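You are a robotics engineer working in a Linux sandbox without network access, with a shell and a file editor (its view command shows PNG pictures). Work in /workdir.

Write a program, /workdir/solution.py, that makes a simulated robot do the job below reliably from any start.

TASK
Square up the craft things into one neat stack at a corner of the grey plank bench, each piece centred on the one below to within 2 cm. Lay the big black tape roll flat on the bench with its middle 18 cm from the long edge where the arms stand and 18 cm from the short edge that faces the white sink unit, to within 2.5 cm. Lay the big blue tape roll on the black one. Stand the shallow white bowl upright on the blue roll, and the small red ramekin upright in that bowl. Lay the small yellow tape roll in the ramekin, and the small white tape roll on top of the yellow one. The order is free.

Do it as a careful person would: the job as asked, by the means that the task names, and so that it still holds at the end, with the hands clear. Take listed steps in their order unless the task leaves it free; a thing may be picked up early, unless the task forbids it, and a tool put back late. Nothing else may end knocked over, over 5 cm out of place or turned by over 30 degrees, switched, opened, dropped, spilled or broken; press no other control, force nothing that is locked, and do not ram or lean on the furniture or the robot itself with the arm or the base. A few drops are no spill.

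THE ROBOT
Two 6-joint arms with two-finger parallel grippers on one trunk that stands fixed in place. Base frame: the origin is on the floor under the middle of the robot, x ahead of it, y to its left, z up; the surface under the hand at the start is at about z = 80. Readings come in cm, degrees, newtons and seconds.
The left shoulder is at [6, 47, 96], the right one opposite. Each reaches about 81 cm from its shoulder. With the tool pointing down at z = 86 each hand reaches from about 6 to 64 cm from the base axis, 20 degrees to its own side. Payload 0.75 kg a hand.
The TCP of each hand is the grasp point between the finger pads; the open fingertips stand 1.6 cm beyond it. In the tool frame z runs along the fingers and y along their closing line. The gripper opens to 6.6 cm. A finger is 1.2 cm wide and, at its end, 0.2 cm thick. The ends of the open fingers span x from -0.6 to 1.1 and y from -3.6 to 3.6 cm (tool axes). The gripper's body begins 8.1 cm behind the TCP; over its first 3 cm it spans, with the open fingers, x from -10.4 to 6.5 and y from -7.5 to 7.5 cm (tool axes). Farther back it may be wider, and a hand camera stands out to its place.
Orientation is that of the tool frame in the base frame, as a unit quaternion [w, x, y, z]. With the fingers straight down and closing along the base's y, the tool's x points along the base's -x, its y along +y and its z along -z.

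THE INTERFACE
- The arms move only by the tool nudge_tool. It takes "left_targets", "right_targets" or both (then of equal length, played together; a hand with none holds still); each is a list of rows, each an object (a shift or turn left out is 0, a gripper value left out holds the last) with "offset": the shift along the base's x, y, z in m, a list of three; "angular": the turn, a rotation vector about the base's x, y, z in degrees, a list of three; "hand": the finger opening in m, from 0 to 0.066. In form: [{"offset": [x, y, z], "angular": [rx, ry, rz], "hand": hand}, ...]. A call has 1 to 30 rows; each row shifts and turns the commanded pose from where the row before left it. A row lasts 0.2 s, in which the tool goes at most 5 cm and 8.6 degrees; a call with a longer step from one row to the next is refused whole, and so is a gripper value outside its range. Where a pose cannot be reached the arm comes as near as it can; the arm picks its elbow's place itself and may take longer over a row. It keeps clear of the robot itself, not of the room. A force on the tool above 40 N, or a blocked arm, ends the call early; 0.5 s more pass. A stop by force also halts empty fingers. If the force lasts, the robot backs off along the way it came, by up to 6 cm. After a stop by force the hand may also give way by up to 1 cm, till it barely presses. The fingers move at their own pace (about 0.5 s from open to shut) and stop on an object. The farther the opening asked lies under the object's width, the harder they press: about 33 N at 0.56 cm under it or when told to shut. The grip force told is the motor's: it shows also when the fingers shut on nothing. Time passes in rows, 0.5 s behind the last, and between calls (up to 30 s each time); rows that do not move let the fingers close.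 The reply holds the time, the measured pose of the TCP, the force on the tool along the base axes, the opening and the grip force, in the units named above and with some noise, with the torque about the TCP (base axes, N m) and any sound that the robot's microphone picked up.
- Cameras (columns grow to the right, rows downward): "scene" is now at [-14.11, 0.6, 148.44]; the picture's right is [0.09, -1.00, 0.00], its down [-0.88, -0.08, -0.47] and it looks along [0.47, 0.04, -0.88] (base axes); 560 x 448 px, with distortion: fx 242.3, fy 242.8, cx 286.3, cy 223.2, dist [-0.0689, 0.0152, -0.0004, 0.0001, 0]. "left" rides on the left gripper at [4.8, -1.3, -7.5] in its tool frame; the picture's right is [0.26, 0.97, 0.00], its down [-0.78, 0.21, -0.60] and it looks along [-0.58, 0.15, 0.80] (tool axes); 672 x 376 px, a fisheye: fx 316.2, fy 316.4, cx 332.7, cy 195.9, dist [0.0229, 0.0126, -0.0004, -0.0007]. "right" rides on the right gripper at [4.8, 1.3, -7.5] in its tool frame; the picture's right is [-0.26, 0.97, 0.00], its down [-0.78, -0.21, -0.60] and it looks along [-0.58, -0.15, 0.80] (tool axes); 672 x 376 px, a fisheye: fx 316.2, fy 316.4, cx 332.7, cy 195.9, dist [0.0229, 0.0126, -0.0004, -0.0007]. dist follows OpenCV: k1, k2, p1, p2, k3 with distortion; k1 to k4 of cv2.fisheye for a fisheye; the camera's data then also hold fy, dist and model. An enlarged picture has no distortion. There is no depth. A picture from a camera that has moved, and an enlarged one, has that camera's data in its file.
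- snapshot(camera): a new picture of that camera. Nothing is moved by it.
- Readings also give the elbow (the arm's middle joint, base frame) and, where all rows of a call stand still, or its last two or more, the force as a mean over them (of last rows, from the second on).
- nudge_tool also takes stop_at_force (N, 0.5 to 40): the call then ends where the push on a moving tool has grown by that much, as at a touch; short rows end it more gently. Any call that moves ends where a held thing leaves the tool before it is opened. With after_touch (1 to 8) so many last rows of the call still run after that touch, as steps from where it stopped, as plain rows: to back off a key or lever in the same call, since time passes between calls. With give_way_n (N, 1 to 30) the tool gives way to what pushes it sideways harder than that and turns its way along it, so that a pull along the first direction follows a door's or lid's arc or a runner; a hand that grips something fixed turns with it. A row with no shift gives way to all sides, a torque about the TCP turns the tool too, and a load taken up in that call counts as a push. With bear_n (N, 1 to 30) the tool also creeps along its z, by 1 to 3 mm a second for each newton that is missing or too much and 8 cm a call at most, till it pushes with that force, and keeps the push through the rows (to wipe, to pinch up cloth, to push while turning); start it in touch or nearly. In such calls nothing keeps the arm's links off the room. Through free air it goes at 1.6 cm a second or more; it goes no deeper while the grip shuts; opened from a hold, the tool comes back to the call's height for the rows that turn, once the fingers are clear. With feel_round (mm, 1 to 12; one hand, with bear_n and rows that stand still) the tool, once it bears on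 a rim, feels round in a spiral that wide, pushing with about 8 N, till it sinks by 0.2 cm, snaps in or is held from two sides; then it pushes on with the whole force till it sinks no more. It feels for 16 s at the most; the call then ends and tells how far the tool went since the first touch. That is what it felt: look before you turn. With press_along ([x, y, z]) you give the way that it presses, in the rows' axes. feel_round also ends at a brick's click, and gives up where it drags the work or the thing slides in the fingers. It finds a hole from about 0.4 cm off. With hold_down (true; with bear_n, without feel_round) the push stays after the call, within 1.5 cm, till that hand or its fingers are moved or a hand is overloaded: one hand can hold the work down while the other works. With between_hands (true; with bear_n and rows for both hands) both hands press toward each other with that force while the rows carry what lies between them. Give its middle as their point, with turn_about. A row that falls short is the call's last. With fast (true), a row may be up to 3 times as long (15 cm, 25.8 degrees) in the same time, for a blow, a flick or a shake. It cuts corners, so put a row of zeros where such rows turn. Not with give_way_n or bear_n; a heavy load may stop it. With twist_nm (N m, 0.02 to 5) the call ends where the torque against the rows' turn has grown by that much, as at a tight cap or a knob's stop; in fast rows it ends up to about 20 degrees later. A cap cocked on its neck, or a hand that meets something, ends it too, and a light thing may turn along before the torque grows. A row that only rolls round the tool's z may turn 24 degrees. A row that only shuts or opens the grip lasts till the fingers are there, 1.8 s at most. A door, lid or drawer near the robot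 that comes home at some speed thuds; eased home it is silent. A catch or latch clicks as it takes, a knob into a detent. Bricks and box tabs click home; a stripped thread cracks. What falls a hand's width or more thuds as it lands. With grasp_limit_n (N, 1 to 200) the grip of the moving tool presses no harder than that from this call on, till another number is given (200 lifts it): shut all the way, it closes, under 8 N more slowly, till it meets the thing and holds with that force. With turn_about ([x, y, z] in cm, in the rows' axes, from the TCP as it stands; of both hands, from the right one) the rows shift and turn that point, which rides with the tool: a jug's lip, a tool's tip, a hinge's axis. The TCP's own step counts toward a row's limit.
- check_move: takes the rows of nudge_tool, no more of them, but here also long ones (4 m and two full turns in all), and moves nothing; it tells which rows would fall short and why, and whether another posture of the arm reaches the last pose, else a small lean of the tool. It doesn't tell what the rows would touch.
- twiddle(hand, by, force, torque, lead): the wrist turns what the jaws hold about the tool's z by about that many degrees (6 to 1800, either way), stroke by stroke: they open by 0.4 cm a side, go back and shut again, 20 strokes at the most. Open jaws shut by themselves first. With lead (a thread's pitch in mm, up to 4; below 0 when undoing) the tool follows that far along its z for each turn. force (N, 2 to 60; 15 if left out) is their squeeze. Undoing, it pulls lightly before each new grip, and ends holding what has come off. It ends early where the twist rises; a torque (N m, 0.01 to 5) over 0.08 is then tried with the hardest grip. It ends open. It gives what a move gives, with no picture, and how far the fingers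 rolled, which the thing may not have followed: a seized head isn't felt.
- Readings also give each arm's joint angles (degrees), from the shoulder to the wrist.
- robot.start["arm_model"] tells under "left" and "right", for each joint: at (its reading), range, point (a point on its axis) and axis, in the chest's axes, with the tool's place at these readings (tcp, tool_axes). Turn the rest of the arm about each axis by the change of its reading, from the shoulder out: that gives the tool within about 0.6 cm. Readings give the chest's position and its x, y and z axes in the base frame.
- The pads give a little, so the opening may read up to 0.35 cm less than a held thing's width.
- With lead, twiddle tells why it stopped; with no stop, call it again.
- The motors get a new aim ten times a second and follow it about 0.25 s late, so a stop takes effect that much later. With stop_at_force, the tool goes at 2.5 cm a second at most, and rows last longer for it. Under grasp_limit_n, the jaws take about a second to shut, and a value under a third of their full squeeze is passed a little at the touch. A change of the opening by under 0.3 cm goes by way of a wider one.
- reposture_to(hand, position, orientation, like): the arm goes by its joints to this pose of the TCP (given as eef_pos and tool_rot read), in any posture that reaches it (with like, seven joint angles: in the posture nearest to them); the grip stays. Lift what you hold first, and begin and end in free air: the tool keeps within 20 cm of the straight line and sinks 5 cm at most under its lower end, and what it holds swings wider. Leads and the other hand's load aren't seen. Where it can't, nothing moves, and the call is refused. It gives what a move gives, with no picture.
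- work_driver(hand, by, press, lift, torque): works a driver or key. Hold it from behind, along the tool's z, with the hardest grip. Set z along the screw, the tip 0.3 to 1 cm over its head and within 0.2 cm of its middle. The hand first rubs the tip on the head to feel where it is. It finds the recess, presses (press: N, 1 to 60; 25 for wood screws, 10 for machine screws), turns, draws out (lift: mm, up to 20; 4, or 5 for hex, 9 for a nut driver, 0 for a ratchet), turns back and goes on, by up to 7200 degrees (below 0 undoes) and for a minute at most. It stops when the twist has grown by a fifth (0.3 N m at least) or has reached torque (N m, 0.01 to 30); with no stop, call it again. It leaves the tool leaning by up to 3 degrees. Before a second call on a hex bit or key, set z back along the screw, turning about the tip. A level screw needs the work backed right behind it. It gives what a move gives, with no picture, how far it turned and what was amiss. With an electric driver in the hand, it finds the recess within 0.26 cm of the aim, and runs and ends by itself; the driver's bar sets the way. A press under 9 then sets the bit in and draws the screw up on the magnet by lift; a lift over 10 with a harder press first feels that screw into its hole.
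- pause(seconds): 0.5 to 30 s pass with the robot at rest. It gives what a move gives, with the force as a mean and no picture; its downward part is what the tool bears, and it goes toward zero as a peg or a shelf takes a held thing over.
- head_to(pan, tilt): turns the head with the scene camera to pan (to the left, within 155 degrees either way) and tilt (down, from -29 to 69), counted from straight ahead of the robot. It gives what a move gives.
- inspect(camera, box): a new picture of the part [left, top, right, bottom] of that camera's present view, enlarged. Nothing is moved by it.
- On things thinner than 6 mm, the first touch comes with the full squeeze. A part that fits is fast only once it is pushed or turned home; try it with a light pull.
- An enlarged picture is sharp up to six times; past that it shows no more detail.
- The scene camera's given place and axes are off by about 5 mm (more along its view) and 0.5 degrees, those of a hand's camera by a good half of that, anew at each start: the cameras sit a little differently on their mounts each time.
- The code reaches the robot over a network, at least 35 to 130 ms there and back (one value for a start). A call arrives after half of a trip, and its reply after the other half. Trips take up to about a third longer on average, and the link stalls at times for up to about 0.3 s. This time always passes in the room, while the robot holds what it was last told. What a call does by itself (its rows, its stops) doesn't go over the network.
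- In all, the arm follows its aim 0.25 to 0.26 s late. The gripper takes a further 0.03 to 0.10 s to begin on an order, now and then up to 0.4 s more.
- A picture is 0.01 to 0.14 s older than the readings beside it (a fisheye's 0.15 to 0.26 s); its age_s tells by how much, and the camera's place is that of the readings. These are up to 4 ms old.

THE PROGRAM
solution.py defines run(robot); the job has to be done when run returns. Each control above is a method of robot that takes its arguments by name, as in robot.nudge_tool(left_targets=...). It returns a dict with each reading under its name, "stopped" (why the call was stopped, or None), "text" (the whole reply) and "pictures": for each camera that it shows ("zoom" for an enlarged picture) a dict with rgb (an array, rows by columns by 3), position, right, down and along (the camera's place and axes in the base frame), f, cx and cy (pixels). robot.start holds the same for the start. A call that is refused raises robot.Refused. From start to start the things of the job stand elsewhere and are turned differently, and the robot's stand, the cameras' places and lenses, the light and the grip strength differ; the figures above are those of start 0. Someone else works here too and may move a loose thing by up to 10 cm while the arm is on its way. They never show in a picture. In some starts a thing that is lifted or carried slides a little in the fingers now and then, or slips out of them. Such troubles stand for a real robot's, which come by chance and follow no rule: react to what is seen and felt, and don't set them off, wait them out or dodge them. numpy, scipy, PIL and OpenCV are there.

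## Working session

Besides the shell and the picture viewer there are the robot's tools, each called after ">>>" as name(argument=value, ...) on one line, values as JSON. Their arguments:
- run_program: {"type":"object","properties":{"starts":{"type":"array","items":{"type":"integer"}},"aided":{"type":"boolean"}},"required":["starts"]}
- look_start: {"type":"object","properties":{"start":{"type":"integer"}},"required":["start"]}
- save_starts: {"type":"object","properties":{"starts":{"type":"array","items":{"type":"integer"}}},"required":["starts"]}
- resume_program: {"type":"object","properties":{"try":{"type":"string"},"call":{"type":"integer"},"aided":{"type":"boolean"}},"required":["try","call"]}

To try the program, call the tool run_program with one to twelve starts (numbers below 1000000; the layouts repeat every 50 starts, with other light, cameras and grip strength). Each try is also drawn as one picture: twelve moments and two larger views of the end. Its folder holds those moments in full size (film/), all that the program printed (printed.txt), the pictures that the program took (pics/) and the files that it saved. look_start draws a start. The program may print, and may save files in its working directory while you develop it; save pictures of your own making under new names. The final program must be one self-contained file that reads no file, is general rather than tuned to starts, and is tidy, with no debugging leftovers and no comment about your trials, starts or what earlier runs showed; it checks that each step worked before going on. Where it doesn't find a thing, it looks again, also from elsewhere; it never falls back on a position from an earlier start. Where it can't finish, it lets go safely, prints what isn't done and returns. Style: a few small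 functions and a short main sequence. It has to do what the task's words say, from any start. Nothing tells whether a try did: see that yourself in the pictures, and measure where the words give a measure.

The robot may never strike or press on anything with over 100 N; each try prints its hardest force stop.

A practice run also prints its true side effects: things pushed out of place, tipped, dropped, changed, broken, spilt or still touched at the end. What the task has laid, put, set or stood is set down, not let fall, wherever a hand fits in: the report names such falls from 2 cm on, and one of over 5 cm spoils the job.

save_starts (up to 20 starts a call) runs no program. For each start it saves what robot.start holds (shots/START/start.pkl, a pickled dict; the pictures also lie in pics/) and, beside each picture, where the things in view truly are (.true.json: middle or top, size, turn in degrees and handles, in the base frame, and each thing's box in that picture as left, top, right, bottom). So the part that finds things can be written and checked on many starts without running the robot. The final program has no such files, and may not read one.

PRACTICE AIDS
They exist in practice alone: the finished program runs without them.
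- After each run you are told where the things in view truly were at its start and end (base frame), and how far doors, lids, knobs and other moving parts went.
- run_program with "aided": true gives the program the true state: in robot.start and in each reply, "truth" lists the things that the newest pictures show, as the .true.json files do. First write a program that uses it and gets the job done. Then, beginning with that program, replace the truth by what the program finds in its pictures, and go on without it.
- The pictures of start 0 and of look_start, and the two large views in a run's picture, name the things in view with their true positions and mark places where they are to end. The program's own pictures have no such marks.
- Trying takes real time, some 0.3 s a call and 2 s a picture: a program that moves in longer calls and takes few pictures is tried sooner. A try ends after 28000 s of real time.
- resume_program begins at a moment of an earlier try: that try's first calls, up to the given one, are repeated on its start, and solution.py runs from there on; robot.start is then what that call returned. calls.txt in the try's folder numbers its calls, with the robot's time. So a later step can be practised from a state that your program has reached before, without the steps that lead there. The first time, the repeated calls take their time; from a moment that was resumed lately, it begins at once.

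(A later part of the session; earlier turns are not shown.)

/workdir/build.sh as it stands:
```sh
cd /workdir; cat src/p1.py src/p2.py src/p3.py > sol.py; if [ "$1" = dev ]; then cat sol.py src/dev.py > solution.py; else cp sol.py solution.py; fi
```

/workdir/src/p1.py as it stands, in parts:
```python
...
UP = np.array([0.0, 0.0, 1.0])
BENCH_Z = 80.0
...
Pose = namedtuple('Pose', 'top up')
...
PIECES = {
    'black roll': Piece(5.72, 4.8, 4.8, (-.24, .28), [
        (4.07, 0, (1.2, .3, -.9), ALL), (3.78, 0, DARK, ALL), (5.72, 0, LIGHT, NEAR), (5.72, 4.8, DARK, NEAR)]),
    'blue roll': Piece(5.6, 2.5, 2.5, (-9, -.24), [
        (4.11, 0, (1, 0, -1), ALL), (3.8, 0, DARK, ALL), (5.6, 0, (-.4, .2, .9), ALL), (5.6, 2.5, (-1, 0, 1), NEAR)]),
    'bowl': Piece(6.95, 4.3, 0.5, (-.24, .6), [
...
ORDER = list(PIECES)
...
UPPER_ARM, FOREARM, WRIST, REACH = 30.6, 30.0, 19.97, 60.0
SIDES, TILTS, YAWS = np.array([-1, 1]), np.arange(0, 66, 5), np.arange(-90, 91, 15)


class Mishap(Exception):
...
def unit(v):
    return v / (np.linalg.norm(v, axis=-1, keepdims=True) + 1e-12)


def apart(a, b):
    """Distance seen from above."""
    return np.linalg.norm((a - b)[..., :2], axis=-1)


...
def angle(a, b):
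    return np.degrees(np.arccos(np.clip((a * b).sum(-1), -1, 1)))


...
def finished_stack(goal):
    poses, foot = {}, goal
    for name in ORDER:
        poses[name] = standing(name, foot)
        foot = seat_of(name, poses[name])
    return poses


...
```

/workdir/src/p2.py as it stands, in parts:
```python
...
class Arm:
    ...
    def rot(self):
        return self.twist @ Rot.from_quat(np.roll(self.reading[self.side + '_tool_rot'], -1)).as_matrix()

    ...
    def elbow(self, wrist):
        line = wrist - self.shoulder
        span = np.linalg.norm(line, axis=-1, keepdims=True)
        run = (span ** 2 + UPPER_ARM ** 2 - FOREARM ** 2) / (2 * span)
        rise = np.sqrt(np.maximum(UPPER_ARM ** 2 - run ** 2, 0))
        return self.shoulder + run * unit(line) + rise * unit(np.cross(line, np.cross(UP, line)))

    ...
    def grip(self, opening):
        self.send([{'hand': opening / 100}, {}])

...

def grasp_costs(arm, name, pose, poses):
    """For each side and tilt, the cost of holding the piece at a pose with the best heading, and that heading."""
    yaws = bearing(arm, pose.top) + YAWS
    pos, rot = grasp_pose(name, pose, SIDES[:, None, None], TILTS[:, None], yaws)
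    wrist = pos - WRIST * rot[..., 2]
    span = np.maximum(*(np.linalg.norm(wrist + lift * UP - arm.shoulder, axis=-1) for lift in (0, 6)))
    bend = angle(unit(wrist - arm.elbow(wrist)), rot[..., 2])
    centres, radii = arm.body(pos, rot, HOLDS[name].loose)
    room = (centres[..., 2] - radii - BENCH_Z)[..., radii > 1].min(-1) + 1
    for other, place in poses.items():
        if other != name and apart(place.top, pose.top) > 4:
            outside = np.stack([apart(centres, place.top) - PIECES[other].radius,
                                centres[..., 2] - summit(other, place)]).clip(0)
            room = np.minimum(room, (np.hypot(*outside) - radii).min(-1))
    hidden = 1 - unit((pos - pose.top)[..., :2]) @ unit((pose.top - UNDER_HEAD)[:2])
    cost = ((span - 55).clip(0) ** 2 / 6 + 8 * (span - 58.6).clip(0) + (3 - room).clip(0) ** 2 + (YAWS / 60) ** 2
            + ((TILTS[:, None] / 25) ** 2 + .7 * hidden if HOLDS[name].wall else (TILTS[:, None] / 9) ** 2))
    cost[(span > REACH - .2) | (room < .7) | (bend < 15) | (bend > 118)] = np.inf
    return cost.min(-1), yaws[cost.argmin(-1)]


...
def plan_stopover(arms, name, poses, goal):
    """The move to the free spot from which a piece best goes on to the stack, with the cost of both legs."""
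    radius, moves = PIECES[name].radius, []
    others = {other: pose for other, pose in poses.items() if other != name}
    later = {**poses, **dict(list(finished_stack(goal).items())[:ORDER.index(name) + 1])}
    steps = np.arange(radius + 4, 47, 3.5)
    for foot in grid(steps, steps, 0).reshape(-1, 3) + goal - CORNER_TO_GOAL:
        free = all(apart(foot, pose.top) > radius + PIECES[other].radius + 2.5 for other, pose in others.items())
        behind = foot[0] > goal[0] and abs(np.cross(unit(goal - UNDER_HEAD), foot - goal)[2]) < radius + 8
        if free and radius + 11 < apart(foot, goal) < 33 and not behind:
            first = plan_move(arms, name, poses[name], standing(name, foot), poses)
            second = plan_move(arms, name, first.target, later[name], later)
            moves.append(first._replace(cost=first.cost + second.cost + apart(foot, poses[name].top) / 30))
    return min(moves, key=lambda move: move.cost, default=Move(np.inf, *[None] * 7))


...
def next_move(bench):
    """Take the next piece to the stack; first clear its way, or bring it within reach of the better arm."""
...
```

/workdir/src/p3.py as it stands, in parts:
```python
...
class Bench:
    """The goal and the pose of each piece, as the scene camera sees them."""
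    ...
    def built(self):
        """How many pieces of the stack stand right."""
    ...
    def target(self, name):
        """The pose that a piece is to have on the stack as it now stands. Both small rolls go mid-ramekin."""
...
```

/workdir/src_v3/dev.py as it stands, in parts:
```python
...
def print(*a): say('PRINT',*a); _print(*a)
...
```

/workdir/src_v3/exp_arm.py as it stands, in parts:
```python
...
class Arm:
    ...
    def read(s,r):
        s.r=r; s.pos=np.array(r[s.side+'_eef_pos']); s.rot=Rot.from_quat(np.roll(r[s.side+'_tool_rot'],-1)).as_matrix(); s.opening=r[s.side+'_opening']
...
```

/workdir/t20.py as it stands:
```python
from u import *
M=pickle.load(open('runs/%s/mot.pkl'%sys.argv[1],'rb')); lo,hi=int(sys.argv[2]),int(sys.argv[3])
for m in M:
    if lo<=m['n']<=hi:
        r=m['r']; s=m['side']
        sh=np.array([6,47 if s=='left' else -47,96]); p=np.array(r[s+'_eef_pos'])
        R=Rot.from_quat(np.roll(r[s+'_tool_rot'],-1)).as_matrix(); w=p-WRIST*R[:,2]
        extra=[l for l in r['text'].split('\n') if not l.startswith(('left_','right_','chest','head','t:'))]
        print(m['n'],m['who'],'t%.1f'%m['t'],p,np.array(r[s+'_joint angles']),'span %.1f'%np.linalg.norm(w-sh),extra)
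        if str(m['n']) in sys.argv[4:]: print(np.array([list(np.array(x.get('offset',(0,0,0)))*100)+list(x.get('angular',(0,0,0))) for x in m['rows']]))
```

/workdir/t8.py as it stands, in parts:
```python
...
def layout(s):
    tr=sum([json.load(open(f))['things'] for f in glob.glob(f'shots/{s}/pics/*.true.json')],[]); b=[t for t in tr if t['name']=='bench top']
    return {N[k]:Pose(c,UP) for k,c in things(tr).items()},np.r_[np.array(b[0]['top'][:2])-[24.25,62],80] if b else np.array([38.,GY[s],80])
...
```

```bash
cd /workdir && python t8.py > a.txt; cat > ed.py <<'E'
def sub(path, a, b):
    s=open(path).read(); assert s.count(a)==1,(path,a,s.count(a)); open(path,'w').write(s.replace(a,b))
p1,p2,p3='src/p1.py','src/p2.py','src/p3.py'
E
python - <<'E'
from ed import *
sub(p2,'''def grasp_costs(arm, name, pose, poses):''','''def wrist_is_free(arm, pose, wrist, axis):
    """Which grasps keep the wrist from going through straight: those that point lower than the forearm.

    The flattest ones cannot. They point to one side of it, and only serve to fetch a piece nearer on the bench.
    """
    forearm = unit(wrist - arm.elbow(wrist))
    lower = angle(UP, axis) > angle(UP, forearm) + 5
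    aside = SIDES[:, None, None] * (unit(np.cross(UP, forearm)) * axis).sum(-1) > .25
    return np.where(TILTS[:, None] > 50, aside & (pose.top[2] < BENCH_Z + 6), lower) & (angle(forearm, axis) < 118)


def grasp_costs(arm, name, pose, poses):''')
sub(p2,'''    bend = angle(unit(wrist - arm.elbow(wrist)), rot[..., 2])
''','')
sub(p2,'(room < .7) | (bend < 15) | (bend > 118)]','(room < .7) | ~wrist_is_free(arm, pose, wrist, rot[..., 2])]')
sub(p2,'''    lower = angle(UP, axis) > angle(UP, forearm) + 5
''','''    bend = angle(forearm, axis)
    lower = (angle(UP, axis) > angle(UP, forearm) + 5) & (bend > 15) & (bend < 118)
''')
sub(p2,", lower) & (angle(forearm, axis) < 118)",", lower)")
E
bash build.sh dev; python t8.py > b.txt; diff a.txt b.txt; cat > t30.py <<'E'
from t8 import *
import collections
rng=np.random.default_rng(0); C=collections.Counter()
for s in range(50):
    poses,goal=layout(s)
    for name in ('blue roll','bowl','ramekin'):
        for k in range(4):
            a=rng.uniform(-1.5,1.5); d=rng.uniform(5,9.5)*np.array([np.cos(a),np.sin(a),0]); p=Pose(poses[name].top+d,UP)
            if p.top[1]-PIECES[name].radius<goal[1]-18 or any(o!=name and apart(q.top,p.top)<PIECES[o].radius+PIECES[name].radius+1 for o,q in poses.items() if ORDER.index(o)>ORDER.index(name)): continue
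            b=Bench(R,arms); b.goal=goal; b.poses={**poses,**dict(list(finished_stack(goal).items())[:ORDER.index(name)]),name:p}; out=[]
            for j in range(5):
                if b.built()>ORDER.index(name): break
                try: m=next_move(b)
                except Mishap as e: out.append('NONE'); break
                if m.name==name: out.append('%s%d%s'%(m.arm.side[0].upper(),m.grip[1],'*%s'%(m.target.top-p.top)[:2].round() if apart(m.target.top,b.goal)>5 else ''))
                b.poses[m.name]=m.target
            C[name,len(out) if 'NONE' not in out else 'none']+=1
            if 'NONE' in out or len(out)>2 or (len(out)>1 and rng.uniform()<.2): print(s,name,p.top[:2].round(1),'%.1f'%min(apart(p.top,a.shoulder) for a in arms),out)
print(sorted(C.items(),key=str))
E
python t30.py
```

```text
1 ramekin [69.7  1.3] 78.4 ['NONE']
2 bowl [61.2  9.9] 66.5 ['L15*[-13.  -7.]', 'R10']
2 ramekin [ 78.8 -17.6] 78.5 ['NONE']
5 ramekin [70.5  0.3] 79.7 ['NONE']
5 ramekin [70.3  0.6] 79.3 ['NONE']
10 ramekin [66.3 -0.4] 76.2 ['R65*[-38.  14.]', 'L25']
23 ramekin [73.  -5.4] 78.9 ['NONE']
23 ramekin [72.5 -3.6] 79.4 ['NONE']
23 ramekin [71.4 -7.7] 76.3 ['R65*[-43.  25.]', 'L25']
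29 ramekin [73.7 -7.1] 78.6 ['NONE']
33 bowl [62.2  4.9] 70.3 ['L25*[-28.  -9.]', 'R0']
33 bowl [60.9 14.7] 63.7 ['L15*[-30. -19.]', 'R0']
34 bowl [70.4  0.1] 79.7 ['L65*[-39.   2.]', 'R10']
42 blue roll [ 75.8 -10.9] 78.6 ['NONE']
47 ramekin [ 77.2 -18.1] 76.9 ['R65*[-49.  18.]', 'R0']
[(('blue roll', 'none'), 1), (('blue roll', 1), 88), (('blue roll', 2), 6), (('bowl', 1), 172), (('bowl', 2), 12), (('ramekin', 'none'), 7), (('ramekin', 1), 169), (('ramekin', 2), 24)]
```

```bash
cd /workdir && python - <<'E'
from ed import *
sub(p2,'sum(-1) > .25','sum(-1) > .2')
sub(p2,'''            moves.append(first._replace(cost=first.cost + second.cost + apart(foot, poses[name].top) / 30))
''','''            way = apart(foot, poses[name].top) / (5 if first.grip[1] > FLAT else 30)
            moves.append(first._replace(cost=first.cost + second.cost + way))
''')
sub(p2,'TILTS[:, None] > 50','TILTS[:, None] > FLAT')
sub(p1,'''np.arange(-90, 91, 15)
''','''np.arange(-90, 91, 15)
FLAT = 50
''')
E
bash build.sh dev; python t30.py
```

```text
1 ramekin [69.  -1.2] 77.9 ['R65*[-37.  16.]', 'L15']
5 ramekin [70.5  0.3] 79.7 ['NONE']
5 ramekin [70.3  0.6] 79.3 ['NONE']
11 ramekin [71.2  7.9] 76.1 ['L60*[-11.   6.]', 'L25']
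13 ramekin [ 74.3 -11.3] 77.1 ['R65*[-46.  11.]', 'R0']
29 ramekin [73.2 -9.4] 77.0 ['R65*[-41.  13.]', 'R10']
29 ramekin [68.9 -3.3] 76.6 ['R60*[-37.   7.]', 'R10']
32 blue roll [ 74.8 -14.4] 76.1 ['R55*[-40.  21.]', 'R15']
33 ramekin [ 76.7 -15.1] 77.6 ['R65*[-13.  -5.]', 'R25']
[(('blue roll', 1), 95), (('blue roll', 2), 12), (('bowl', 1), 178), (('bowl', 2), 9), (('ramekin', 'none'), 2), (('ramekin', 1), 165), (('ramekin', 2), 33)]
```

>>> resume_program(try="020_start244", call=113)

```text
start 244: the program ran to its end; ended at 755 s after 256 calls; force stops 1, the hardest at 40 N; side effects: none; picture: runs/023_start244/film.png
truly, at the start (base frame, cm): duct tape middle [39.7, 10.4, 82.4], turned 90.0 degrees; bench top top [62.5, 47.0, 80.0], turned -90.0 degrees; masking tape middle [67.8, -26.3, 81.2], turned 76.0 degrees; shallow bowl middle [61.8, 8.9, 82.2], turned -82.0 degrees; ramekin middle [65.8, -12.1, 82.3], turned 168.0 degrees; dish top [61.8, 8.9, 80.5], turned -82.0 degrees; insulating tape middle [47.0, 21.2, 80.9], turned -5.0 degrees; insulating tape middle [50.3, -22.6, 80.9], turned -43.0 degrees
truly, at the end (base frame, cm): duct tape middle [38.6, -14.9, 82.4], turned 109.0 degrees; bench top top [62.5, 47.0, 80.0], turned -90.0 degrees; masking tape middle [38.5, -14.8, 86.0], turned 132.0 degrees; shallow bowl middle [38.7, -15.2, 89.5], turned -98.0 degrees; ramekin middle [38.5, -15.0, 90.1], turned 132.0 degrees; dish top [38.7, -15.2, 87.8], turned -98.0 degrees; insulating tape middle [38.6, -15.0, 89.5], turned -76.0 degrees; ramekin top [38.5, -15.0, 88.6], turned 132.0 degrees; insulating tape middle [38.6, -14.8, 91.4], turned 63.0 degrees
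STOPPED place c43 (right hand): the force on the tool passed its limit 
STOPPED place c84  (right hand): the held thing left the tool; the comm
Trying again: the ramekin slipped out of the fingers.
The stack is done.
ramR65* ramR5 ramR0 yelL0* yelR0 whiR0
```

```bash
cd /workdir && sed -n '/MOVE ramekin right/,/MOVE yellow/p' runs/023_start244/log.txt | grep -v "survey" | cut -c1-190 | head -70; python t20.py 023_start244 36 52 | cut -c1-130
```

```text
 285 MOVE ramekin right cost 30.8 [-1, 65] yaw 16 33 to [29.69  0.24 84.6 ] 1.1s
 290       c32 grip 3 cmd [0. 0. 0.] miss  F [1.3, 1.1, 1.1] o 6.57
 297       c33 travel 28 cmd [ 44.78  36.69 -22.94] miss [-0.02 -0.09 -1.02] F [-11.1, -8.8, 6.7] o 6.57
 297    #77 pick hand ['ramekin'] d [-0.73  0.13  0.22] up [-0.03  0.03] q 0.71/0.72 
 299       c35 travel 6 cmd [6.9  0.   0.88] miss [-0.21  0.29 -0.14] F [-16.3, -13.4, 7.5] o 6.57
 300       c36 settle 2 cmd [ 0.21 -0.29 -0.86] miss [-0.05  0.07 -0.13] F [-13.9, -10.4, 9.2] o 6.57
 300    #78 pick hand ['ramekin'] d [ 0.07 -0.16 -0.24] up [ 0.01 -0.  ] q 0.41/0.41 
 301       c38 grip 3 cmd [0. 0. 0.] miss  F [-5.3, -3.9, 3.4] o 2.44
 302       c39 settle 2 cmd [ 0.17 -0.17 -0.11] miss [ 0.02 -0.14 -0.02] F [-14.4, -10.4, 7.2] o 2.44
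 304       c40 descend 5 cmd [-0.02  0.14 -3.48] miss [ 0.02 -0.11  0.14] F [-10.8, -8.2, 10.2] o 2.44
 305       c41 grip 3 cmd [0. 0. 0.] miss  F [-10.7, -6.7, 9.8] o 0.67
 305   picked, shift [ 0.73 -0.06  0.14] twist [1.37 1.08 0.01] opening 0.67
 306       c42 rise 3 cmd [0.32 0.2  6.  ] miss [ 0.08  0.08 -1.07] F [1.3, 0.9, -10.9] o 0.65
 308       c43 travel 27 cmd [-41.85   6.94   7.38] miss [39.8  -6.98 -7.88] F [-13.9, -10.5, 5.9] o 0.62
 308 STOPPED stopped in row 4 (right hand): the force on the tool passed its limit at 40 N (the readings are from after the stop); the commanded pose is now the measured one
 308 PRINT STOPPED place c43 (right hand): the force on the tool passed its limit 
 313       c44 travel 25 cmd [-39.72   7.08   8.35] miss [ 0.72 -0.   -0.08] F [1.3, 2.2, 2.8] o 0.61
 314       c45 settle 3 cmd [-0.71  0.02  1.43] miss [ 0.06  0.04 -0.2 ] F [3.6, 14.4, -7.5] o 0.61
 316       c46 settle 5 cmd [-0.09 -0.14 -9.68] miss [-0.33 -0.31  0.12] F [0.7, -3.1, 5.1] o 0.61
 317       c47 settle 2 cmd [ 0.33  0.31 -0.12] miss [-0.14 -0.23 -0.27] F [-5.2, -9.7, 3.8] o 0.61
 317    #79 place zoom ['ramekin'] d [-0.15 -0.69 -0.98] up [-0.06  0.02] q 0.69/1.00 
 318       c49 settle 3 cmd [0.42 1.23 1.79] miss [0.04 0.22 0.22] F [-2.3, -1.5, -10.1] o 0.61
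 318    #80 place zoom ['ramekin'] d [-0.    0.04 -0.01] up [-0.01 -0.01] q 0.66/1.00 
 320       c51 settle 2 cmd [-0.04 -0.25 -0.32] miss [0.08 0.22 0.23] F [0.8, 8.5, -9.9] o 0.61
 321       c52 settle 2 cmd [-0.08 -0.22 -0.23] miss [0.06 0.13 0.11] F [1.8, 11.4, -9.9] o 0.61
 322       c53 descend 4 cmd [-0.16 -0.47 -3.13] miss [ 0.1  -0.09  0.07] F [-1.2, -2.6, 8.0] o 0.61
 324       c54 grip 3 cmd [0. 0. 0.] miss  F [1.0, -2.9, 4.3] o 2.4
 324   placed, shift [ 0.54 -0.71 -0.69] twist [ 0.82 -2.66  0.06] miss [ 0.09 -0.19 -0.42]
 325       c55 rise 4 cmd [0.09 0.31 5.82] miss [ 0.05 -0.08  0.2 ] F [0.8, 0.4, -8.8] o 2.4
 330       c56 travel 24 cmd [ -9.8  -43.78  20.99] miss [0.01 0.71 1.32] F [-5.4, 1.1, -10.8] o 2.4
 347       c65 travel 28 cmd [ 25.72 -53.49 -17.78] miss [ 0.42  0.18 -0.12] F [1.4, -2.1, 4.1] o 3.41
 348       c67 rise 3 cmd [-0.05  0.06  3.74] miss [-0.17  0.04 -0.9 ] F [8.0, -9.5, -2.8] o 3.41
 354       c68 travel 27 cmd [-25.6   53.21  14.18] miss [ 0.37 -0.09  3.73] F [3.5, -1.6, -6.6] o 3.41
 370       c69 travel 17 cmd [ 23.1   25.81 -15.18] miss [-0.02 -0.42 -0.27] F [-9.8, -8.6, -1.4] o 2.4
 371       c71 rise 3 cmd [-0.04 -0.03  2.01] miss [ 0.05  0.1  -0.14] F [1.6, 0.6, -8.5] o 2.4
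 375       c72 travel 17 cmd [-23.14 -26.2   13.57] miss [0.51 0.24 1.22] F [2.4, 2.1, -7.7] o 2.4
 375 built 3 goal [ 39.27 -14.68  80.  ] whi[ 51.1 -23.1  81.9] yel[47.9 21.3 81.9] ram[29.7  0.2 84.6] bow[ 39.5 -15.   91.6] blu[ 39.5 -14.6  87. ] bla[ 39.5 -14.7  84.8]
 375 MOVE ramekin right cost 0.2 [-1, 5] yaw 79 44 to [ 39.47 -14.96  92.4 ] 0.0s
 378       c73 grip 3 cmd [0. 0. 0.] miss  F [1.6, 0.6, 0.7] o 6.56
 383       c74 travel 23 cmd [  9.11  44.56 -20.37] miss [ 0.13 -0.47 -0.33] F [-8.0, -15.9, -2.0] o 6.56
 383    #113 pick hand ['ramekin'] d [ 0.21 -0.74  0.09] up [-0.02  0.05] q 0.83/0.86 
 385       c76 travel 5 cmd [ 2.83  2.12 -3.44] miss [-0.16  0.16  0.  ] F [-12.1, -18.0, -0.9] o 6.56
 386       c77 settle 2 cmd [ 0.16 -0.16 -1.  ] miss [0.06 0.12 0.32] F [-0.3, 0.3, 4.8] o 6.56
 386    #114 pick hand ['ramekin'] d [ 0.08 -0.1  -0.  ] up [0. 0.] q 0.49/0.49 
 388       c79 grip 3 cmd [0. 0. 0.] miss  F [-3.3, -5.4, 2.8] o 2.44
 389       c80 settle 2 cmd [ 0.   -0.14 -0.22] miss [ 0.06  0.   -0.09] F [-5.4, -11.6, 1.0] o 2.44
 390       c81 descend 5 cmd [-0.06 -0.   -3.41] miss [0.01 0.17 0.16] F [2.0, 3.8, 6.3] o 2.44
 392       c82 grip 3 cmd [0. 0. 0.] miss  F [-1.6, -1.9, 7.4] o 0.44
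 392   picked, shift [ 0.6   0.39 -0.07] twist [3.17 1.1  0.01] opening 0.44
 393       c83 rise 3 cmd [0.2  0.33 4.8 ] miss [-0.04 -0.1  -0.63] F [0.9, 0.6, -11.1] o 0.37
 395       c84 travel 14 cmd [  8.87 -17.47  12.86] miss [-4.3   9.59  1.44] F [-12.2, -14.3, -6.7] o 0.0
 395 STOPPED stopped in row 11 (right hand): the held thing left the tool; the commanded pose is now the measured one
 395 PRINT STOPPED place c84  (right hand): the held thing left the tool; the comm
 395 PRINT Trying again: the ramekin slipped out of the fingers.
 398       c85 grip 3 cmd [0. 0. 0.] miss  F [-0.4, -2.2, -0.1] o 2.4
 399       c86 rise 2 cmd [0.  0.  0.7] miss [ 0.02  0.07 -0.03] F [-12.3, -14.5, -7.3] o 2.4
 403       c87 travel 20 cmd [-16.72 -38.69   9.96] miss [0.1  0.18 0.36] F [5.8, 2.6, 0.8] o 2.4
 421       c95 travel 28 cmd [ 25.53 -53.56 -17.91] miss [ 0.51  0.22 -0.29] F [1.4, -2.4, 5.8] o 3.41
 422       c97 rise 3 cmd [-0.05  0.06  3.75] miss [-0.13  0.05 -0.7 ] F [10.3, -12.9, -1.8] o 3.41
 428       c98 travel 27 cmd [-25.81  53.38  14.04] miss [0.19 0.01 3.48] F [2.3, -1.2, -8.7] o 3.41
 444       c99 travel 18 cmd [ 23.43  26.15 -14.55] miss [-0.12 -0.49 -0.91] F [-10.0, -7.3, -2.1] o 2.4
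 445       c101 rise 3 cmd [-0.02 -0.02  2.01] miss [ 0.13  0.2  -0.12] F [-0.2, 0.9, -9.3] o 2.4
 449       c102 travel 17 cmd [-23.17 -26.03  14.08] miss [0.55 0.28 1.78] F [2.3, 1.6, -7.6] o 2.4
 449 built 3 goal [ 39.27 -14.68  80.  ] whi[ 51.  -22.8  81.9] yel[47.9 21.3 81.9] ram[39.  -3.9 84.6] bow[ 39.4 -15.   91.6] blu[ 39.5 -14.6  87. ] bla[ 39.5 -14.7  84.8]
 449 MOVE ramekin right cost 4.1 [1, 0] yaw 68 29 to [ 39.44 -14.96  92.4 ] 0.0s
 453       c104 grip 3 cmd [0. 0. 0.] miss  F [0.5, -0.9, 0.4] o 6.58
 458       c105 travel 22 cmd [ 15.11  41.88 -18.09] miss [ 0.07 -0.69 -0.77] F [-13.1, -16.9, -4.1] o 6.58
 458    #149 pick hand ['ramekin'] d [ 0.07 -0.56  0.09] up [-0.03  0.06] q 0.84/1.00 
 461       c107 travel 8 cmd [-1.93  3.47 -2.34] miss [-0.09  0.1  -0.13] F [-7.0, -13.3, 0.4] o 6.58
 462       c108 settle 3 cmd [ 0.09 -0.1  -4.56] miss [0.01 0.32 0.22] F [1.5, 2.6, 5.8] o 6.58
36 settle t299.7 [ 72.4  -10.21  88.63] [ 33.3  62.5   0.   42.9 -61.   19.   64.5] span 58.3 ["right joints allow a turn about th
38 grip t301.3 [ 72.41 -10.29  88.6 ] [ 33.2  62.5   0.   42.9 -60.8  19.   64.2] span 58.3 ["right joints allow a turn about the 
39 settle t302.3 [ 72.6  -10.6   88.47] [ 32.8  62.6   0.   42.6 -57.8  18.8  62.1] span 58.3 ["right joints allow a turn about th
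40 descend t303.9 [ 72.6  -10.57  85.13] [ 32.8  66.1   0.   42.3 -66.9  17.1  71.2] span 58.4 ["right joints allow a turn about t
41 grip t305.2 [ 72.6  -10.39  85.17] [ 32.8  66.2   0.   41.8 -65.4  17.   69.4] span 58.4 ["right joints allow a turn about the 
42 rise t306.4 [ 72.68 -10.31  86.66] [ 32.8  65.    0.   41.  -58.2  18.1  61.5] span 58.6 ["right joints allow a turn about the 
43 travel t307.8 [ 70.58 -10.45  86.21] [ 33.8  60.    0.   50.9 -68.   17.3  72.5] span 57.0 ["right joints allow a turn about th
44 travel t313.3 [31.5  -3.47 95.52] [  73.5   13.9    0.   117.7 -102.9   38.3  124.5] span 36.3 ["right joints allow a turn abou
45 settle t314.5 [30.84 -3.43 95.32] [  74.2   13.5    0.   118.3 -102.9   38.1  124.5] span 36.0 ["right joints allow a turn abou
46 settle t316.1 [30.45 -3.78 87.31] [  74.7   24.9    0.   121.2 -117.9   43.4  145. ] span 34.7 ["right joints allow a turn abou
47 settle t317.1 [30.64 -3.7  86.92] [  74.4   25.7    0.   121.  -118.6   43.4  145.5] span 34.8 ["right joints allow a turn abou
49 settle t318.5 [31.01 -2.57 87.14] [  73.5   25.7    0.   118.3 -116.6   39.6  144.9] span 36.0 ["right joints allow a turn abou
51 settle t319.7 [31.05 -2.6  87.05] [  73.4   25.6    0.   118.3 -116.6   39.2  144.9] span 36.0 ["right joints allow a turn abou
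52 settle t320.7 [31.03 -2.69 86.93] [  73.3   25.6    0.   118.4 -116.5   38.9  144.7] span 36.0 ["right joints allow a turn abou
```

```bash
cd /workdir && tail -22 runs/021_start246/calls.txt | head -16; bash build.sh dev; echo "CORNER_TO_GOAL = np.array([18, 21.5, 0])" >> solution.py
```

```text
188 262.1 s nudge_tool
189 263.1 s nudge_tool
190 263.1 s snapshot
191 264.9 s nudge_tool
192 266.1 s nudge_tool
193 267.3 s nudge_tool
194 268.7 s nudge_tool
195 275.5 s nudge_tool
196 276.6 s nudge_tool
197 280.0 s nudge_tool
198 281.2 s nudge_tool
199 282.1 s nudge_tool
200 282.2 s snapshot
201 282.5 s inspect
202 283.8 s nudge_tool
203 283.9 s snapshot
```

>>> resume_program(try="021_start246", call=209)

```text
start 246: the program ran to its end; ended at 773 s after 320 calls; force stops 0; side effects: none; picture: runs/024_start246/film.png
truly, at the start (base frame, cm): duct tape middle [28.7, 4.7, 82.4], turned 79.0 degrees; bench top top [62.5, 52.0, 80.0], turned -90.0 degrees; masking tape middle [61.4, -22.8, 81.2], turned 71.0 degrees; shallow bowl middle [67.3, 8.5, 82.2], turned 166.0 degrees; ramekin middle [61.7, -7.3, 82.3], turned -118.0 degrees; dish top [67.3, 8.5, 80.5], turned 166.0 degrees; insulating tape middle [39.6, 30.3, 80.9], turned 121.0 degrees; ramekin top [61.7, -7.3, 80.8], turned -118.0 degrees; insulating tape middle [39.3, -25.2, 80.9], turned -172.0 degrees
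truly, at the end (base frame, cm): duct tape middle [38.8, -6.4, 82.4], turned 71.0 degrees; bench top top [62.5, 52.0, 80.0], turned -90.0 degrees; masking tape middle [39.4, -6.8, 86.0], turned 113.0 degrees; shallow bowl middle [40.1, -7.2, 89.5], turned 105.0 degrees; ramekin middle [40.5, -7.1, 90.1], turned -81.0 degrees; dish top [40.1, -7.2, 87.8], turned 105.0 degrees; insulating tape middle [40.5, -6.8, 89.5], turned 26.0 degrees; ramekin top [40.5, -7.1, 88.6], turned -81.0 degrees; insulating tape middle [40.4, -6.7, 91.4], turned 177.0 degrees
The stack is done.
whiR0* yelR0* ramR10* bowL20* bluL30* blaR0 bluL25 bowL10 ramR5 yelR5 whiR5
```

```bash
cd /workdir && bash build.sh dev && tail -2 solution.py | cut -c1-80
```

```text
    b=STATE.get('bench'); b and say('END goal',b.goal,' '.join(k[:3]+str(p.top.r
    open('log.txt','w').write('\n'.join(TXT)+'\n'); pickle.dump(LOG,open('log.pk
```

>>> run_program(starts=[300,302,305,306,307,308,309,310,311,312,313,314])

```text
start 300: the program ran to its end; ended at 293 s after 217 calls; force stops 0; side effects: none; picture: runs/025_start300/film.png
truly, at the start (base frame, cm): duct tape middle [33.2, 4.2, 82.4], turned 131.0 degrees; bench top top [62.5, 52.0, 80.0], turned -90.0 degrees; masking tape middle [54.5, -22.4, 81.2], turned -2.0 degrees; shallow bowl middle [53.2, 24.1, 82.2], turned -1.0 degrees; ramekin middle [58.7, -5.5, 82.3], turned -38.0 degrees; dish top [53.2, 24.1, 80.5], turned -1.0 degrees; insulating tape middle [32.9, 25.5, 80.9], turned 161.0 degrees; ramekin top [58.7, -5.5, 80.8], turned -38.0 degrees; insulating tape middle [33.1, -24.1, 80.9], turned -68.0 degrees
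truly, at the end (base frame, cm): duct tape middle [38.5, -10.0, 82.4], turned 129.0 degrees; bench top top [62.5, 52.0, 80.0], turned -90.0 degrees; masking tape middle [38.4, -9.9, 86.0], turned 4.0 degrees; shallow bowl middle [38.5, -10.0, 89.5], turned 25.0 degrees; ramekin middle [38.2, -10.0, 90.1], turned 6.0 degrees; dish top [38.5, -10.0, 87.8], turned 25.0 degrees; insulating tape middle [38.0, -9.8, 89.5], turned 87.0 degrees; ramekin top [38.2, -10.0, 88.6], turned 6.0 degrees; insulating tape middle [38.0, -9.8, 91.4], turned -43.0 degrees
truly, parts that move: air pump dial turns from 0 (shut) to 90 (open) degrees: 0 at the start, 0 to 0 on the way, 0 at the end
The stack is done.
blaR10 bluR5 bowL15 ramR30 yelL0* yelR0 whiR5

start 302: the program ran to its end; ended at 297 s after 213 calls; force stops 0; side effects: none; picture: runs/025_start302/film.png
truly, at the start (base frame, cm): duct tape middle [25.9, -14.3, 82.4], turned 179.0 degrees; bench top top [62.5, 37.0, 80.0], turned -90.0 degrees; masking tape middle [65.3, -34.9, 81.2], turned 103.0 degrees; shallow bowl middle [57.4, 5.2, 82.2], turned -71.0 degrees; ramekin middle [70.3, -21.1, 82.3], turned 2.0 degrees; dish top [57.4, 5.2, 80.5], turned -71.0 degrees; insulating tape middle [34.8, 3.7, 80.9], turned 172.0 degrees; insulating tape middle [35.9, -36.2, 80.9], turned 155.0 degrees
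truly, at the end (base frame, cm): duct tape middle [38.4, -24.8, 82.4], turned 153.0 degrees; bench top top [62.5, 37.0, 80.0], turned -90.0 degrees; masking tape middle [38.1, -24.7, 86.0], turned 141.0 degrees; shallow bowl middle [38.6, -24.6, 89.5], turned -20.0 degrees; ramekin middle [38.5, -24.4, 90.1], turned 46.0 degrees; dish top [38.6, -24.6, 87.8], turned -20.0 degrees; insulating tape middle [38.5, -24.3, 89.5], turned 147.0 degrees; ramekin top [38.5, -24.4, 88.6], turned 46.0 degrees; insulating tape middle [38.6, -24.3, 91.4], turned 156.0 degrees
truly, parts that move: air pump dial turns from 0 (shut) to 90 (open) degrees: 0 at the start, 0 to 0 on the way, 0 at the end
The stack is done.
blaR0 bluR15 whiR0* bowR35 ramR35 yelR5 whiR0

start 305: the program ran to its end; ended at 387 s after 260 calls; force stops 0; side effects: none; picture: runs/025_start305/film.png
truly, at the start (base frame, cm): duct tape middle [30.0, 10.0, 82.4], turned 61.0 degrees; bench top top [67.5, 57.0, 80.0], turned -90.0 degrees; masking tape middle [62.6, -18.6, 81.2], turned -88.0 degrees; shallow bowl middle [69.8, 17.7, 82.2], turned 3.0 degrees; ramekin middle [61.8, 2.8, 82.3], turned -1.0 degrees; dish top [69.8, 17.7, 80.5], turned 3.0 degrees; insulating tape middle [30.7, 32.2, 80.9], turned -52.0 degrees; ramekin top [61.8, 2.8, 80.8], turned -1.0 degrees; insulating tape middle [42.8, -18.5, 80.9], turned -176.0 degrees
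truly, at the end (base frame, cm): duct tape middle [43.6, -4.8, 82.4], turned 79.0 degrees; bench top top [67.5, 57.0, 80.0], turned -90.0 degrees; masking tape middle [43.5, -4.9, 86.0], turned -35.0 degrees; shallow bowl middle [43.8, -5.0, 89.5], turned -59.0 degrees; ramekin middle [43.7, -5.2, 90.1], turned -35.0 degrees; dish top [43.8, -5.0, 87.8], turned -59.0 degrees; insulating tape middle [43.4, -5.0, 89.5], turned -99.0 degrees; ramekin top [43.7, -5.2, 88.6], turned -35.0 degrees; insulating tape middle [43.5, -5.1, 91.4], turned 150.0 degrees
truly, parts that move: air pump dial turns from 0 (shut) to 90 (open) degrees: 0 at the start, 0 to 0 on the way, 0 at the end
Trying again: the yellow roll is not where it was.
The stack is done.
blaR20 bluR20 whiR0* bowL30 ramL40 yelL5* yelL5* yelR10 whiR10

start 306: the program ran to its end; ended at 262 s after 203 calls; force stops 0; side effects: none; picture: runs/025_start306/film.png
truly, at the start (base frame, cm): duct tape middle [29.1, -20.8, 82.4], turned -162.0 degrees; bench top top [62.5, 37.0, 80.0], turned -90.0 degrees; masking tape middle [61.3, -36.8, 81.2], turned 171.0 degrees; shallow bowl middle [49.4, 5.9, 82.2], turned -175.0 degrees; ramekin middle [69.5, -18.2, 82.3], turned -141.0 degrees; dish top [49.4, 5.9, 80.5], turned -175.0 degrees; insulating tape middle [28.5, 0.5, 80.9], turned -78.0 degrees; ramekin top [69.5, -18.2, 80.8], turned -141.0 degrees; insulating tape middle [30.1, -39.2, 80.9], turned 23.0 degrees
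truly, at the end (base frame, cm): duct tape middle [38.8, -25.1, 82.4], turned 176.0 degrees; bench top top [62.5, 37.0, 80.0], turned -90.0 degrees; masking tape middle [39.0, -25.0, 86.0], turned -168.0 degrees; shallow bowl middle [39.1, -25.1, 89.5], turned -131.0 degrees; ramekin middle [39.0, -25.0, 90.1], turned -99.0 degrees; dish top [39.1, -25.1, 87.8], turned -131.0 degrees; insulating tape middle [39.4, -24.7, 89.5], turned -109.0 degrees; ramekin top [39.0, -25.0, 88.6], turned -99.0 degrees; insulating tape middle [38.9, -24.9, 91.4], turned 22.0 degrees
Trying again: the white roll is not where it was.
The stack is done.
blaR0 bluR10 bowR20 ramR40 yelR0 whiR0 whiR10

start 307: the program ran to its end; ended at 276 s after 201 calls; force stops 0; side effects: none; picture: runs/025_start307/film.png
truly, at the start (base frame, cm): duct tape middle [34.8, 15.1, 82.4], turned -157.0 degrees; bench top top [62.5, 62.0, 80.0], turned -90.0 degrees; masking tape middle [53.2, -11.3, 81.2], turned -86.0 degrees; shallow bowl middle [54.9, 31.2, 82.2], turned 83.0 degrees; ramekin middle [53.8, 2.5, 82.3], turned -163.0 degrees; dish top [54.9, 31.2, 80.5], turned 83.0 degrees; insulating tape middle [40.5, 28.3, 80.9], turned 71.0 degrees; ramekin top [53.8, 2.5, 80.8], turned -163.0 degrees; insulating tape middle [30.2, -14.7, 80.9], turned 39.0 degrees
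truly, at the end (base frame, cm): duct tape middle [38.5, 0.4, 82.4], turned -144.0 degrees; bench top top [62.5, 62.0, 80.0], turned -90.0 degrees; masking tape middle [38.3, 0.5, 86.0], turned -71.0 degrees; shallow bowl middle [38.7, 0.5, 89.5], turned 79.0 degrees; ramekin middle [38.2, 0.6, 90.1], turned -177.0 degrees; dish top [38.7, 0.5, 87.8], turned 79.0 degrees; insulating tape middle [38.0, 0.6, 89.5], turned 18.0 degrees; ramekin top [38.2, 0.6, 88.6], turned -177.0 degrees; insulating tape middle [38.0, 0.8, 91.4], turned 70.0 degrees
truly, parts that move: air pump dial turns from 0 (shut) to 90 (open) degrees: 0 at the start, 0 to 0 on the way, 0 at the end
Trying again: the yellow roll is not where it was.
The stack is done.
blaL5 bluR15 bowL10 ramL35 yelL10 yelL10 whiR10

start 308: the program ran to its end; ended at 258 s after 189 calls; force stops 0; side effects: none; picture: runs/025_start308/film.png
truly, at the start (base frame, cm): duct tape middle [42.5, 15.1, 82.4], turned -100.0 degrees; bench top top [62.5, 62.0, 80.0], turned -90.0 degrees; masking tape middle [54.5, -11.9, 81.2], turned -108.0 degrees; shallow bowl middle [48.2, 35.1, 82.2], turned 93.0 degrees; ramekin middle [58.2, 15.4, 82.3], turned 144.0 degrees; dish top [48.2, 35.1, 80.5], turned 93.0 degrees; insulating tape middle [25.5, 28.9, 80.9], turned 164.0 degrees; ramekin top [58.2, 15.4, 80.8], turned 144.0 degrees; insulating tape middle [33.3, -13.4, 80.9], turned 85.0 degrees
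truly, at the end (base frame, cm): duct tape middle [38.7, -0.2, 82.4], turned -85.0 degrees; bench top top [62.5, 62.0, 80.0], turned -90.0 degrees; masking tape middle [38.8, -0.1, 86.0], turned -63.0 degrees; shallow bowl middle [39.1, -0.2, 89.5], turned 81.0 degrees; ramekin middle [38.7, 0.0, 90.1], turned 120.0 degrees; dish top [39.1, -0.2, 87.8], turned 81.0 degrees; insulating tape middle [38.5, 0.2, 89.5], turned 152.0 degrees; ramekin top [38.7, 0.0, 88.6], turned 120.0 degrees; insulating tape middle [38.8, -0.3, 91.4], turned 116.0 degrees
truly, parts that move: air pump dial turns from 0 (shut) to 90 (open) degrees: 0 at the start, 0 to 0 on the way, 0 at the end
Trying again: the blue roll is not where it was.
The stack is done.
blaL10 bluR15 bluR30 bowL10 ramL20 yelL10 whiR10

start 309: the program ran to its end; ended at 302 s after 218 calls; force stops 0; side effects: none; picture: runs/025_start309/film.png
truly, at the start (base frame, cm): duct tape middle [36.0, 4.0, 82.4], turned -90.0 degrees; bench top top [62.5, 52.0, 80.0], turned -90.0 degrees; masking tape middle [64.5, -18.4, 81.2], turned 128.0 degrees; shallow bowl middle [57.8, 18.8, 82.2], turned 97.0 degrees; ramekin middle [53.6, -0.1, 82.3], turned 61.0 degrees; dish top [57.8, 18.8, 80.5], turned 97.0 degrees; insulating tape middle [35.4, 30.5, 80.9], turned 116.0 degrees; ramekin top [53.6, -0.1, 80.8], turned 61.0 degrees; insulating tape middle [26.8, -22.7, 80.9], turned -23.0 degrees
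truly, at the end (base frame, cm): duct tape middle [38.4, -9.9, 82.4], turned -98.0 degrees; bench top top [62.5, 52.0, 80.0], turned -90.0 degrees; masking tape middle [38.3, -9.7, 86.0], turned 177.0 degrees; shallow bowl middle [38.2, -9.5, 89.5], turned 107.0 degrees; ramekin middle [38.2, -9.2, 90.1], turned 82.0 degrees; dish top [38.2, -9.5, 87.8], turned 107.0 degrees; insulating tape middle [38.3, -9.0, 89.5], turned 9.0 degrees; ramekin top [38.2, -9.2, 88.6], turned 82.0 degrees; insulating tape middle [38.0, -9.3, 91.4], turned 21.0 degrees
truly, parts that move: air pump dial turns from 0 (shut) to 90 (open) degrees: 0 at the start, 0 to 0 on the way, 0 at the end
The stack is done.
blaR15 bluR25 bowL20 ramR30 yelL0* yelR0 whiR0

start 310: the program ran to its end; ended at 380 s after 262 calls; force stops 0; side effects: none; picture: runs/025_start310/film.png
truly, at the start (base frame, cm): duct tape middle [30.0, 13.7, 82.4], turned 70.0 degrees; bench top top [62.5, 57.0, 80.0], turned -90.0 degrees; masking tape middle [53.1, -12.8, 81.2], turned 80.0 degrees; shallow bowl middle [65.4, 18.5, 82.2], turned 98.0 degrees; ramekin middle [59.1, 1.4, 82.3], turned 169.0 degrees; dish top [65.4, 18.5, 80.5], turned 98.0 degrees; insulating tape middle [45.6, 29.6, 80.9], turned -67.0 degrees; ramekin top [59.1, 1.4, 80.8], turned 169.0 degrees; insulating tape middle [38.5, -19.2, 80.9], turned 83.0 degrees
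truly, at the end (base frame, cm): duct tape middle [38.7, -5.2, 82.4], turned 79.0 degrees; bench top top [62.5, 57.0, 80.0], turned -90.0 degrees; masking tape middle [38.6, -5.2, 86.0], turned 123.0 degrees; shallow bowl middle [38.6, -5.2, 89.5], turned 50.0 degrees; ramekin middle [38.2, -5.3, 90.1], turned 163.0 degrees; dish top [38.6, -5.2, 87.8], turned 50.0 degrees; insulating tape middle [38.0, -5.0, 89.5], turned 168.0 degrees; ramekin top [38.2, -5.3, 88.6], turned 163.0 degrees; insulating tape middle [38.1, -5.2, 91.4], turned 95.0 degrees
truly, parts that move: air pump dial turns from 0 (shut) to 90 (open) degrees: 0 at the start, 0 to 0 on the way, 0 at the end
Trying again: the ramekin could not be lined up with the stack.
STOPPED place c141  (left hand): the held thing left the tool; the comma
Trying again: the ramekin slipped out of the fingers.
The stack is done.
blaL15 bluR10 bowL20 ramL40 ramL25 ramL25 yelL5* yelR5 whiR10

start 311: the program ran to its end; ended at 297 s after 203 calls; force stops 0; side effects: none; picture: runs/025_start311/film.png
truly, at the start (base frame, cm): duct tape middle [37.5, 8.7, 82.4], turned 166.0 degrees; bench top top [62.5, 57.0, 80.0], turned -90.0 degrees; masking tape middle [66.6, -14.0, 81.2], turned -86.0 degrees; shallow bowl middle [50.4, 25.9, 82.2], turned 79.0 degrees; ramekin middle [63.8, 9.6, 82.3], turned 48.0 degrees; dish top [50.4, 25.9, 80.5], turned 79.0 degrees; insulating tape middle [35.4, 26.7, 80.9], turned 5.0 degrees; insulating tape middle [52.2, -18.3, 80.9], turned 4.0 degrees
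truly, at the end (base frame, cm): duct tape middle [38.7, -5.1, 82.4], turned 174.0 degrees; bench top top [62.5, 57.0, 80.0], turned -90.0 degrees; masking tape middle [38.8, -4.9, 86.0], turned -31.0 degrees; shallow bowl middle [39.0, -5.0, 89.5], turned 107.0 degrees; ramekin middle [38.3, -5.0, 90.1], turned -10.0 degrees; dish top [39.0, -5.0, 87.8], turned 107.0 degrees; insulating tape middle [38.3, -4.7, 89.5], turned -112.0 degrees; ramekin top [38.3, -5.0, 88.6], turned -10.0 degrees; insulating tape middle [38.3, -4.7, 91.4], turned 24.0 degrees
truly, parts that move: air pump dial turns from 0 (shut) to 90 (open) degrees: 0 at the start, 0 to 0 on the way, 0 at the end
The stack is done.
blaL15 bluR35 bowL5 ramL35 yelL5* yelR5 whiR5

start 312: the program ran to its end; ended at 306 s after 211 calls; force stops 0; side effects: none; picture: runs/025_start312/film.png
truly, at the start (base frame, cm): duct tape middle [28.7, -7.1, 82.4], turned 164.0 degrees; bench top top [62.5, 52.0, 80.0], turned -90.0 degrees; masking tape middle [55.3, -21.6, 81.2], turned 77.0 degrees; shallow bowl middle [54.8, 14.4, 82.2], turned 99.0 degrees; ramekin middle [58.6, -6.2, 82.3], turned 53.0 degrees; dish top [54.8, 14.4, 80.5], turned 99.0 degrees; insulating tape middle [31.1, 21.9, 80.9], turned -161.0 degrees; insulating tape middle [39.9, -24.8, 80.9], turned -141.0 degrees
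truly, at the end (base frame, cm): duct tape middle [38.5, -9.4, 82.4], turned 151.0 degrees; bench top top [62.5, 52.0, 80.0], turned -90.0 degrees; masking tape middle [38.1, -9.4, 86.0], turned 108.0 degrees; shallow bowl middle [38.2, -9.6, 89.5], turned 120.0 degrees; ramekin middle [37.6, -9.6, 90.1], turned 91.0 degrees; dish top [38.2, -9.6, 87.8], turned 120.0 degrees; insulating tape middle [37.7, -9.3, 89.5], turned 111.0 degrees; ramekin top [37.6, -9.6, 88.6], turned 91.0 degrees; insulating tape middle [37.7, -9.3, 91.4], turned -137.0 degrees
truly, parts that move: air pump dial turns from 0 (shut) to 90 (open) degrees: 0 at the start, 0 to 0 on the way, 0 at the end
The stack is done.
blaR0 bluR5 bowL20 ramR30 yelL0* yelR0 whiR5

start 313: the program ran to its end; ended at 294 s after 205 calls; force stops 0; side effects: none; picture: runs/025_start313/film.png
truly, at the start (base frame, cm): duct tape middle [28.0, -6.9, 82.4], turned 125.0 degrees; bench top top [62.5, 47.0, 80.0], turned -90.0 degrees; masking tape middle [53.5, -24.9, 81.2], turned -90.0 degrees; shallow bowl middle [57.9, 1.7, 82.2], turned 179.0 degrees; ramekin middle [67.3, -14.6, 82.3], turned -2.0 degrees; dish top [57.9, 1.7, 80.5], turned 179.0 degrees; insulating tape middle [37.1, 11.0, 80.9], turned -139.0 degrees; insulating tape middle [42.0, -29.2, 80.9], turned -39.0 degrees
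truly, at the end (base frame, cm): duct tape middle [38.8, -14.9, 82.4], turned 108.0 degrees; bench top top [62.5, 47.0, 80.0], turned -90.0 degrees; masking tape middle [38.8, -14.7, 86.0], turned -70.0 degrees; shallow bowl middle [39.1, -14.7, 89.5], turned -121.0 degrees; ramekin middle [39.4, -14.2, 90.1], turned 47.0 degrees; dish top [39.1, -14.7, 87.8], turned -121.0 degrees; insulating tape middle [39.4, -14.1, 89.5], turned 166.0 degrees; ramekin top [39.4, -14.2, 88.6], turned 47.0 degrees; insulating tape middle [39.4, -13.9, 91.4], turned 41.0 degrees
The stack is done.
blaR0 bluR0 bowR25 ramR35 yelL0* yelR0 whiR0

start 314: the program ran to its end; ended at 330 s after 225 calls; force stops 0; side effects: none; picture: runs/025_start314/film.png
truly, at the start (base frame, cm): duct tape middle [36.0, 9.0, 82.4], turned -90.0 degrees; bench top top [62.5, 57.0, 80.0], turned -90.0 degrees; masking tape middle [62.7, -15.9, 81.2], turned -76.0 degrees; shallow bowl middle [60.4, 20.6, 82.2], turned -23.0 degrees; ramekin middle [53.2, -0.5, 82.3], turned 124.0 degrees; dish top [60.4, 20.6, 80.5], turned -23.0 degrees; insulating tape middle [31.1, 24.1, 80.9], turned -80.0 degrees; ramekin top [53.2, -0.5, 80.8], turned 124.0 degrees; insulating tape middle [37.0, -16.3, 80.9], turned -99.0 degrees
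truly, at the end (base frame, cm): duct tape middle [38.7, -5.3, 82.4], turned -85.0 degrees; bench top top [62.5, 57.0, 80.0], turned -90.0 degrees; masking tape middle [38.6, -5.2, 86.0], turned -23.0 degrees; shallow bowl middle [39.0, -5.2, 89.5], turned -41.0 degrees; ramekin middle [38.8, -5.0, 90.1], turned 93.0 degrees; dish top [39.0, -5.2, 87.8], turned -41.0 degrees; insulating tape middle [38.6, -5.0, 89.5], turned 173.0 degrees; ramekin top [38.8, -5.0, 88.6], turned 93.0 degrees; insulating tape middle [38.7, -4.8, 91.4], turned -42.0 degrees
truly, parts that move: air pump dial turns from 0 (shut) to 90 (open) degrees: 0 at the start, 0 to 0 on the way, 0 at the end
The stack is done.
blaL20 bluR25 whiR0* bowL15 ramL35 yelL5* yelR5 whiR5
```

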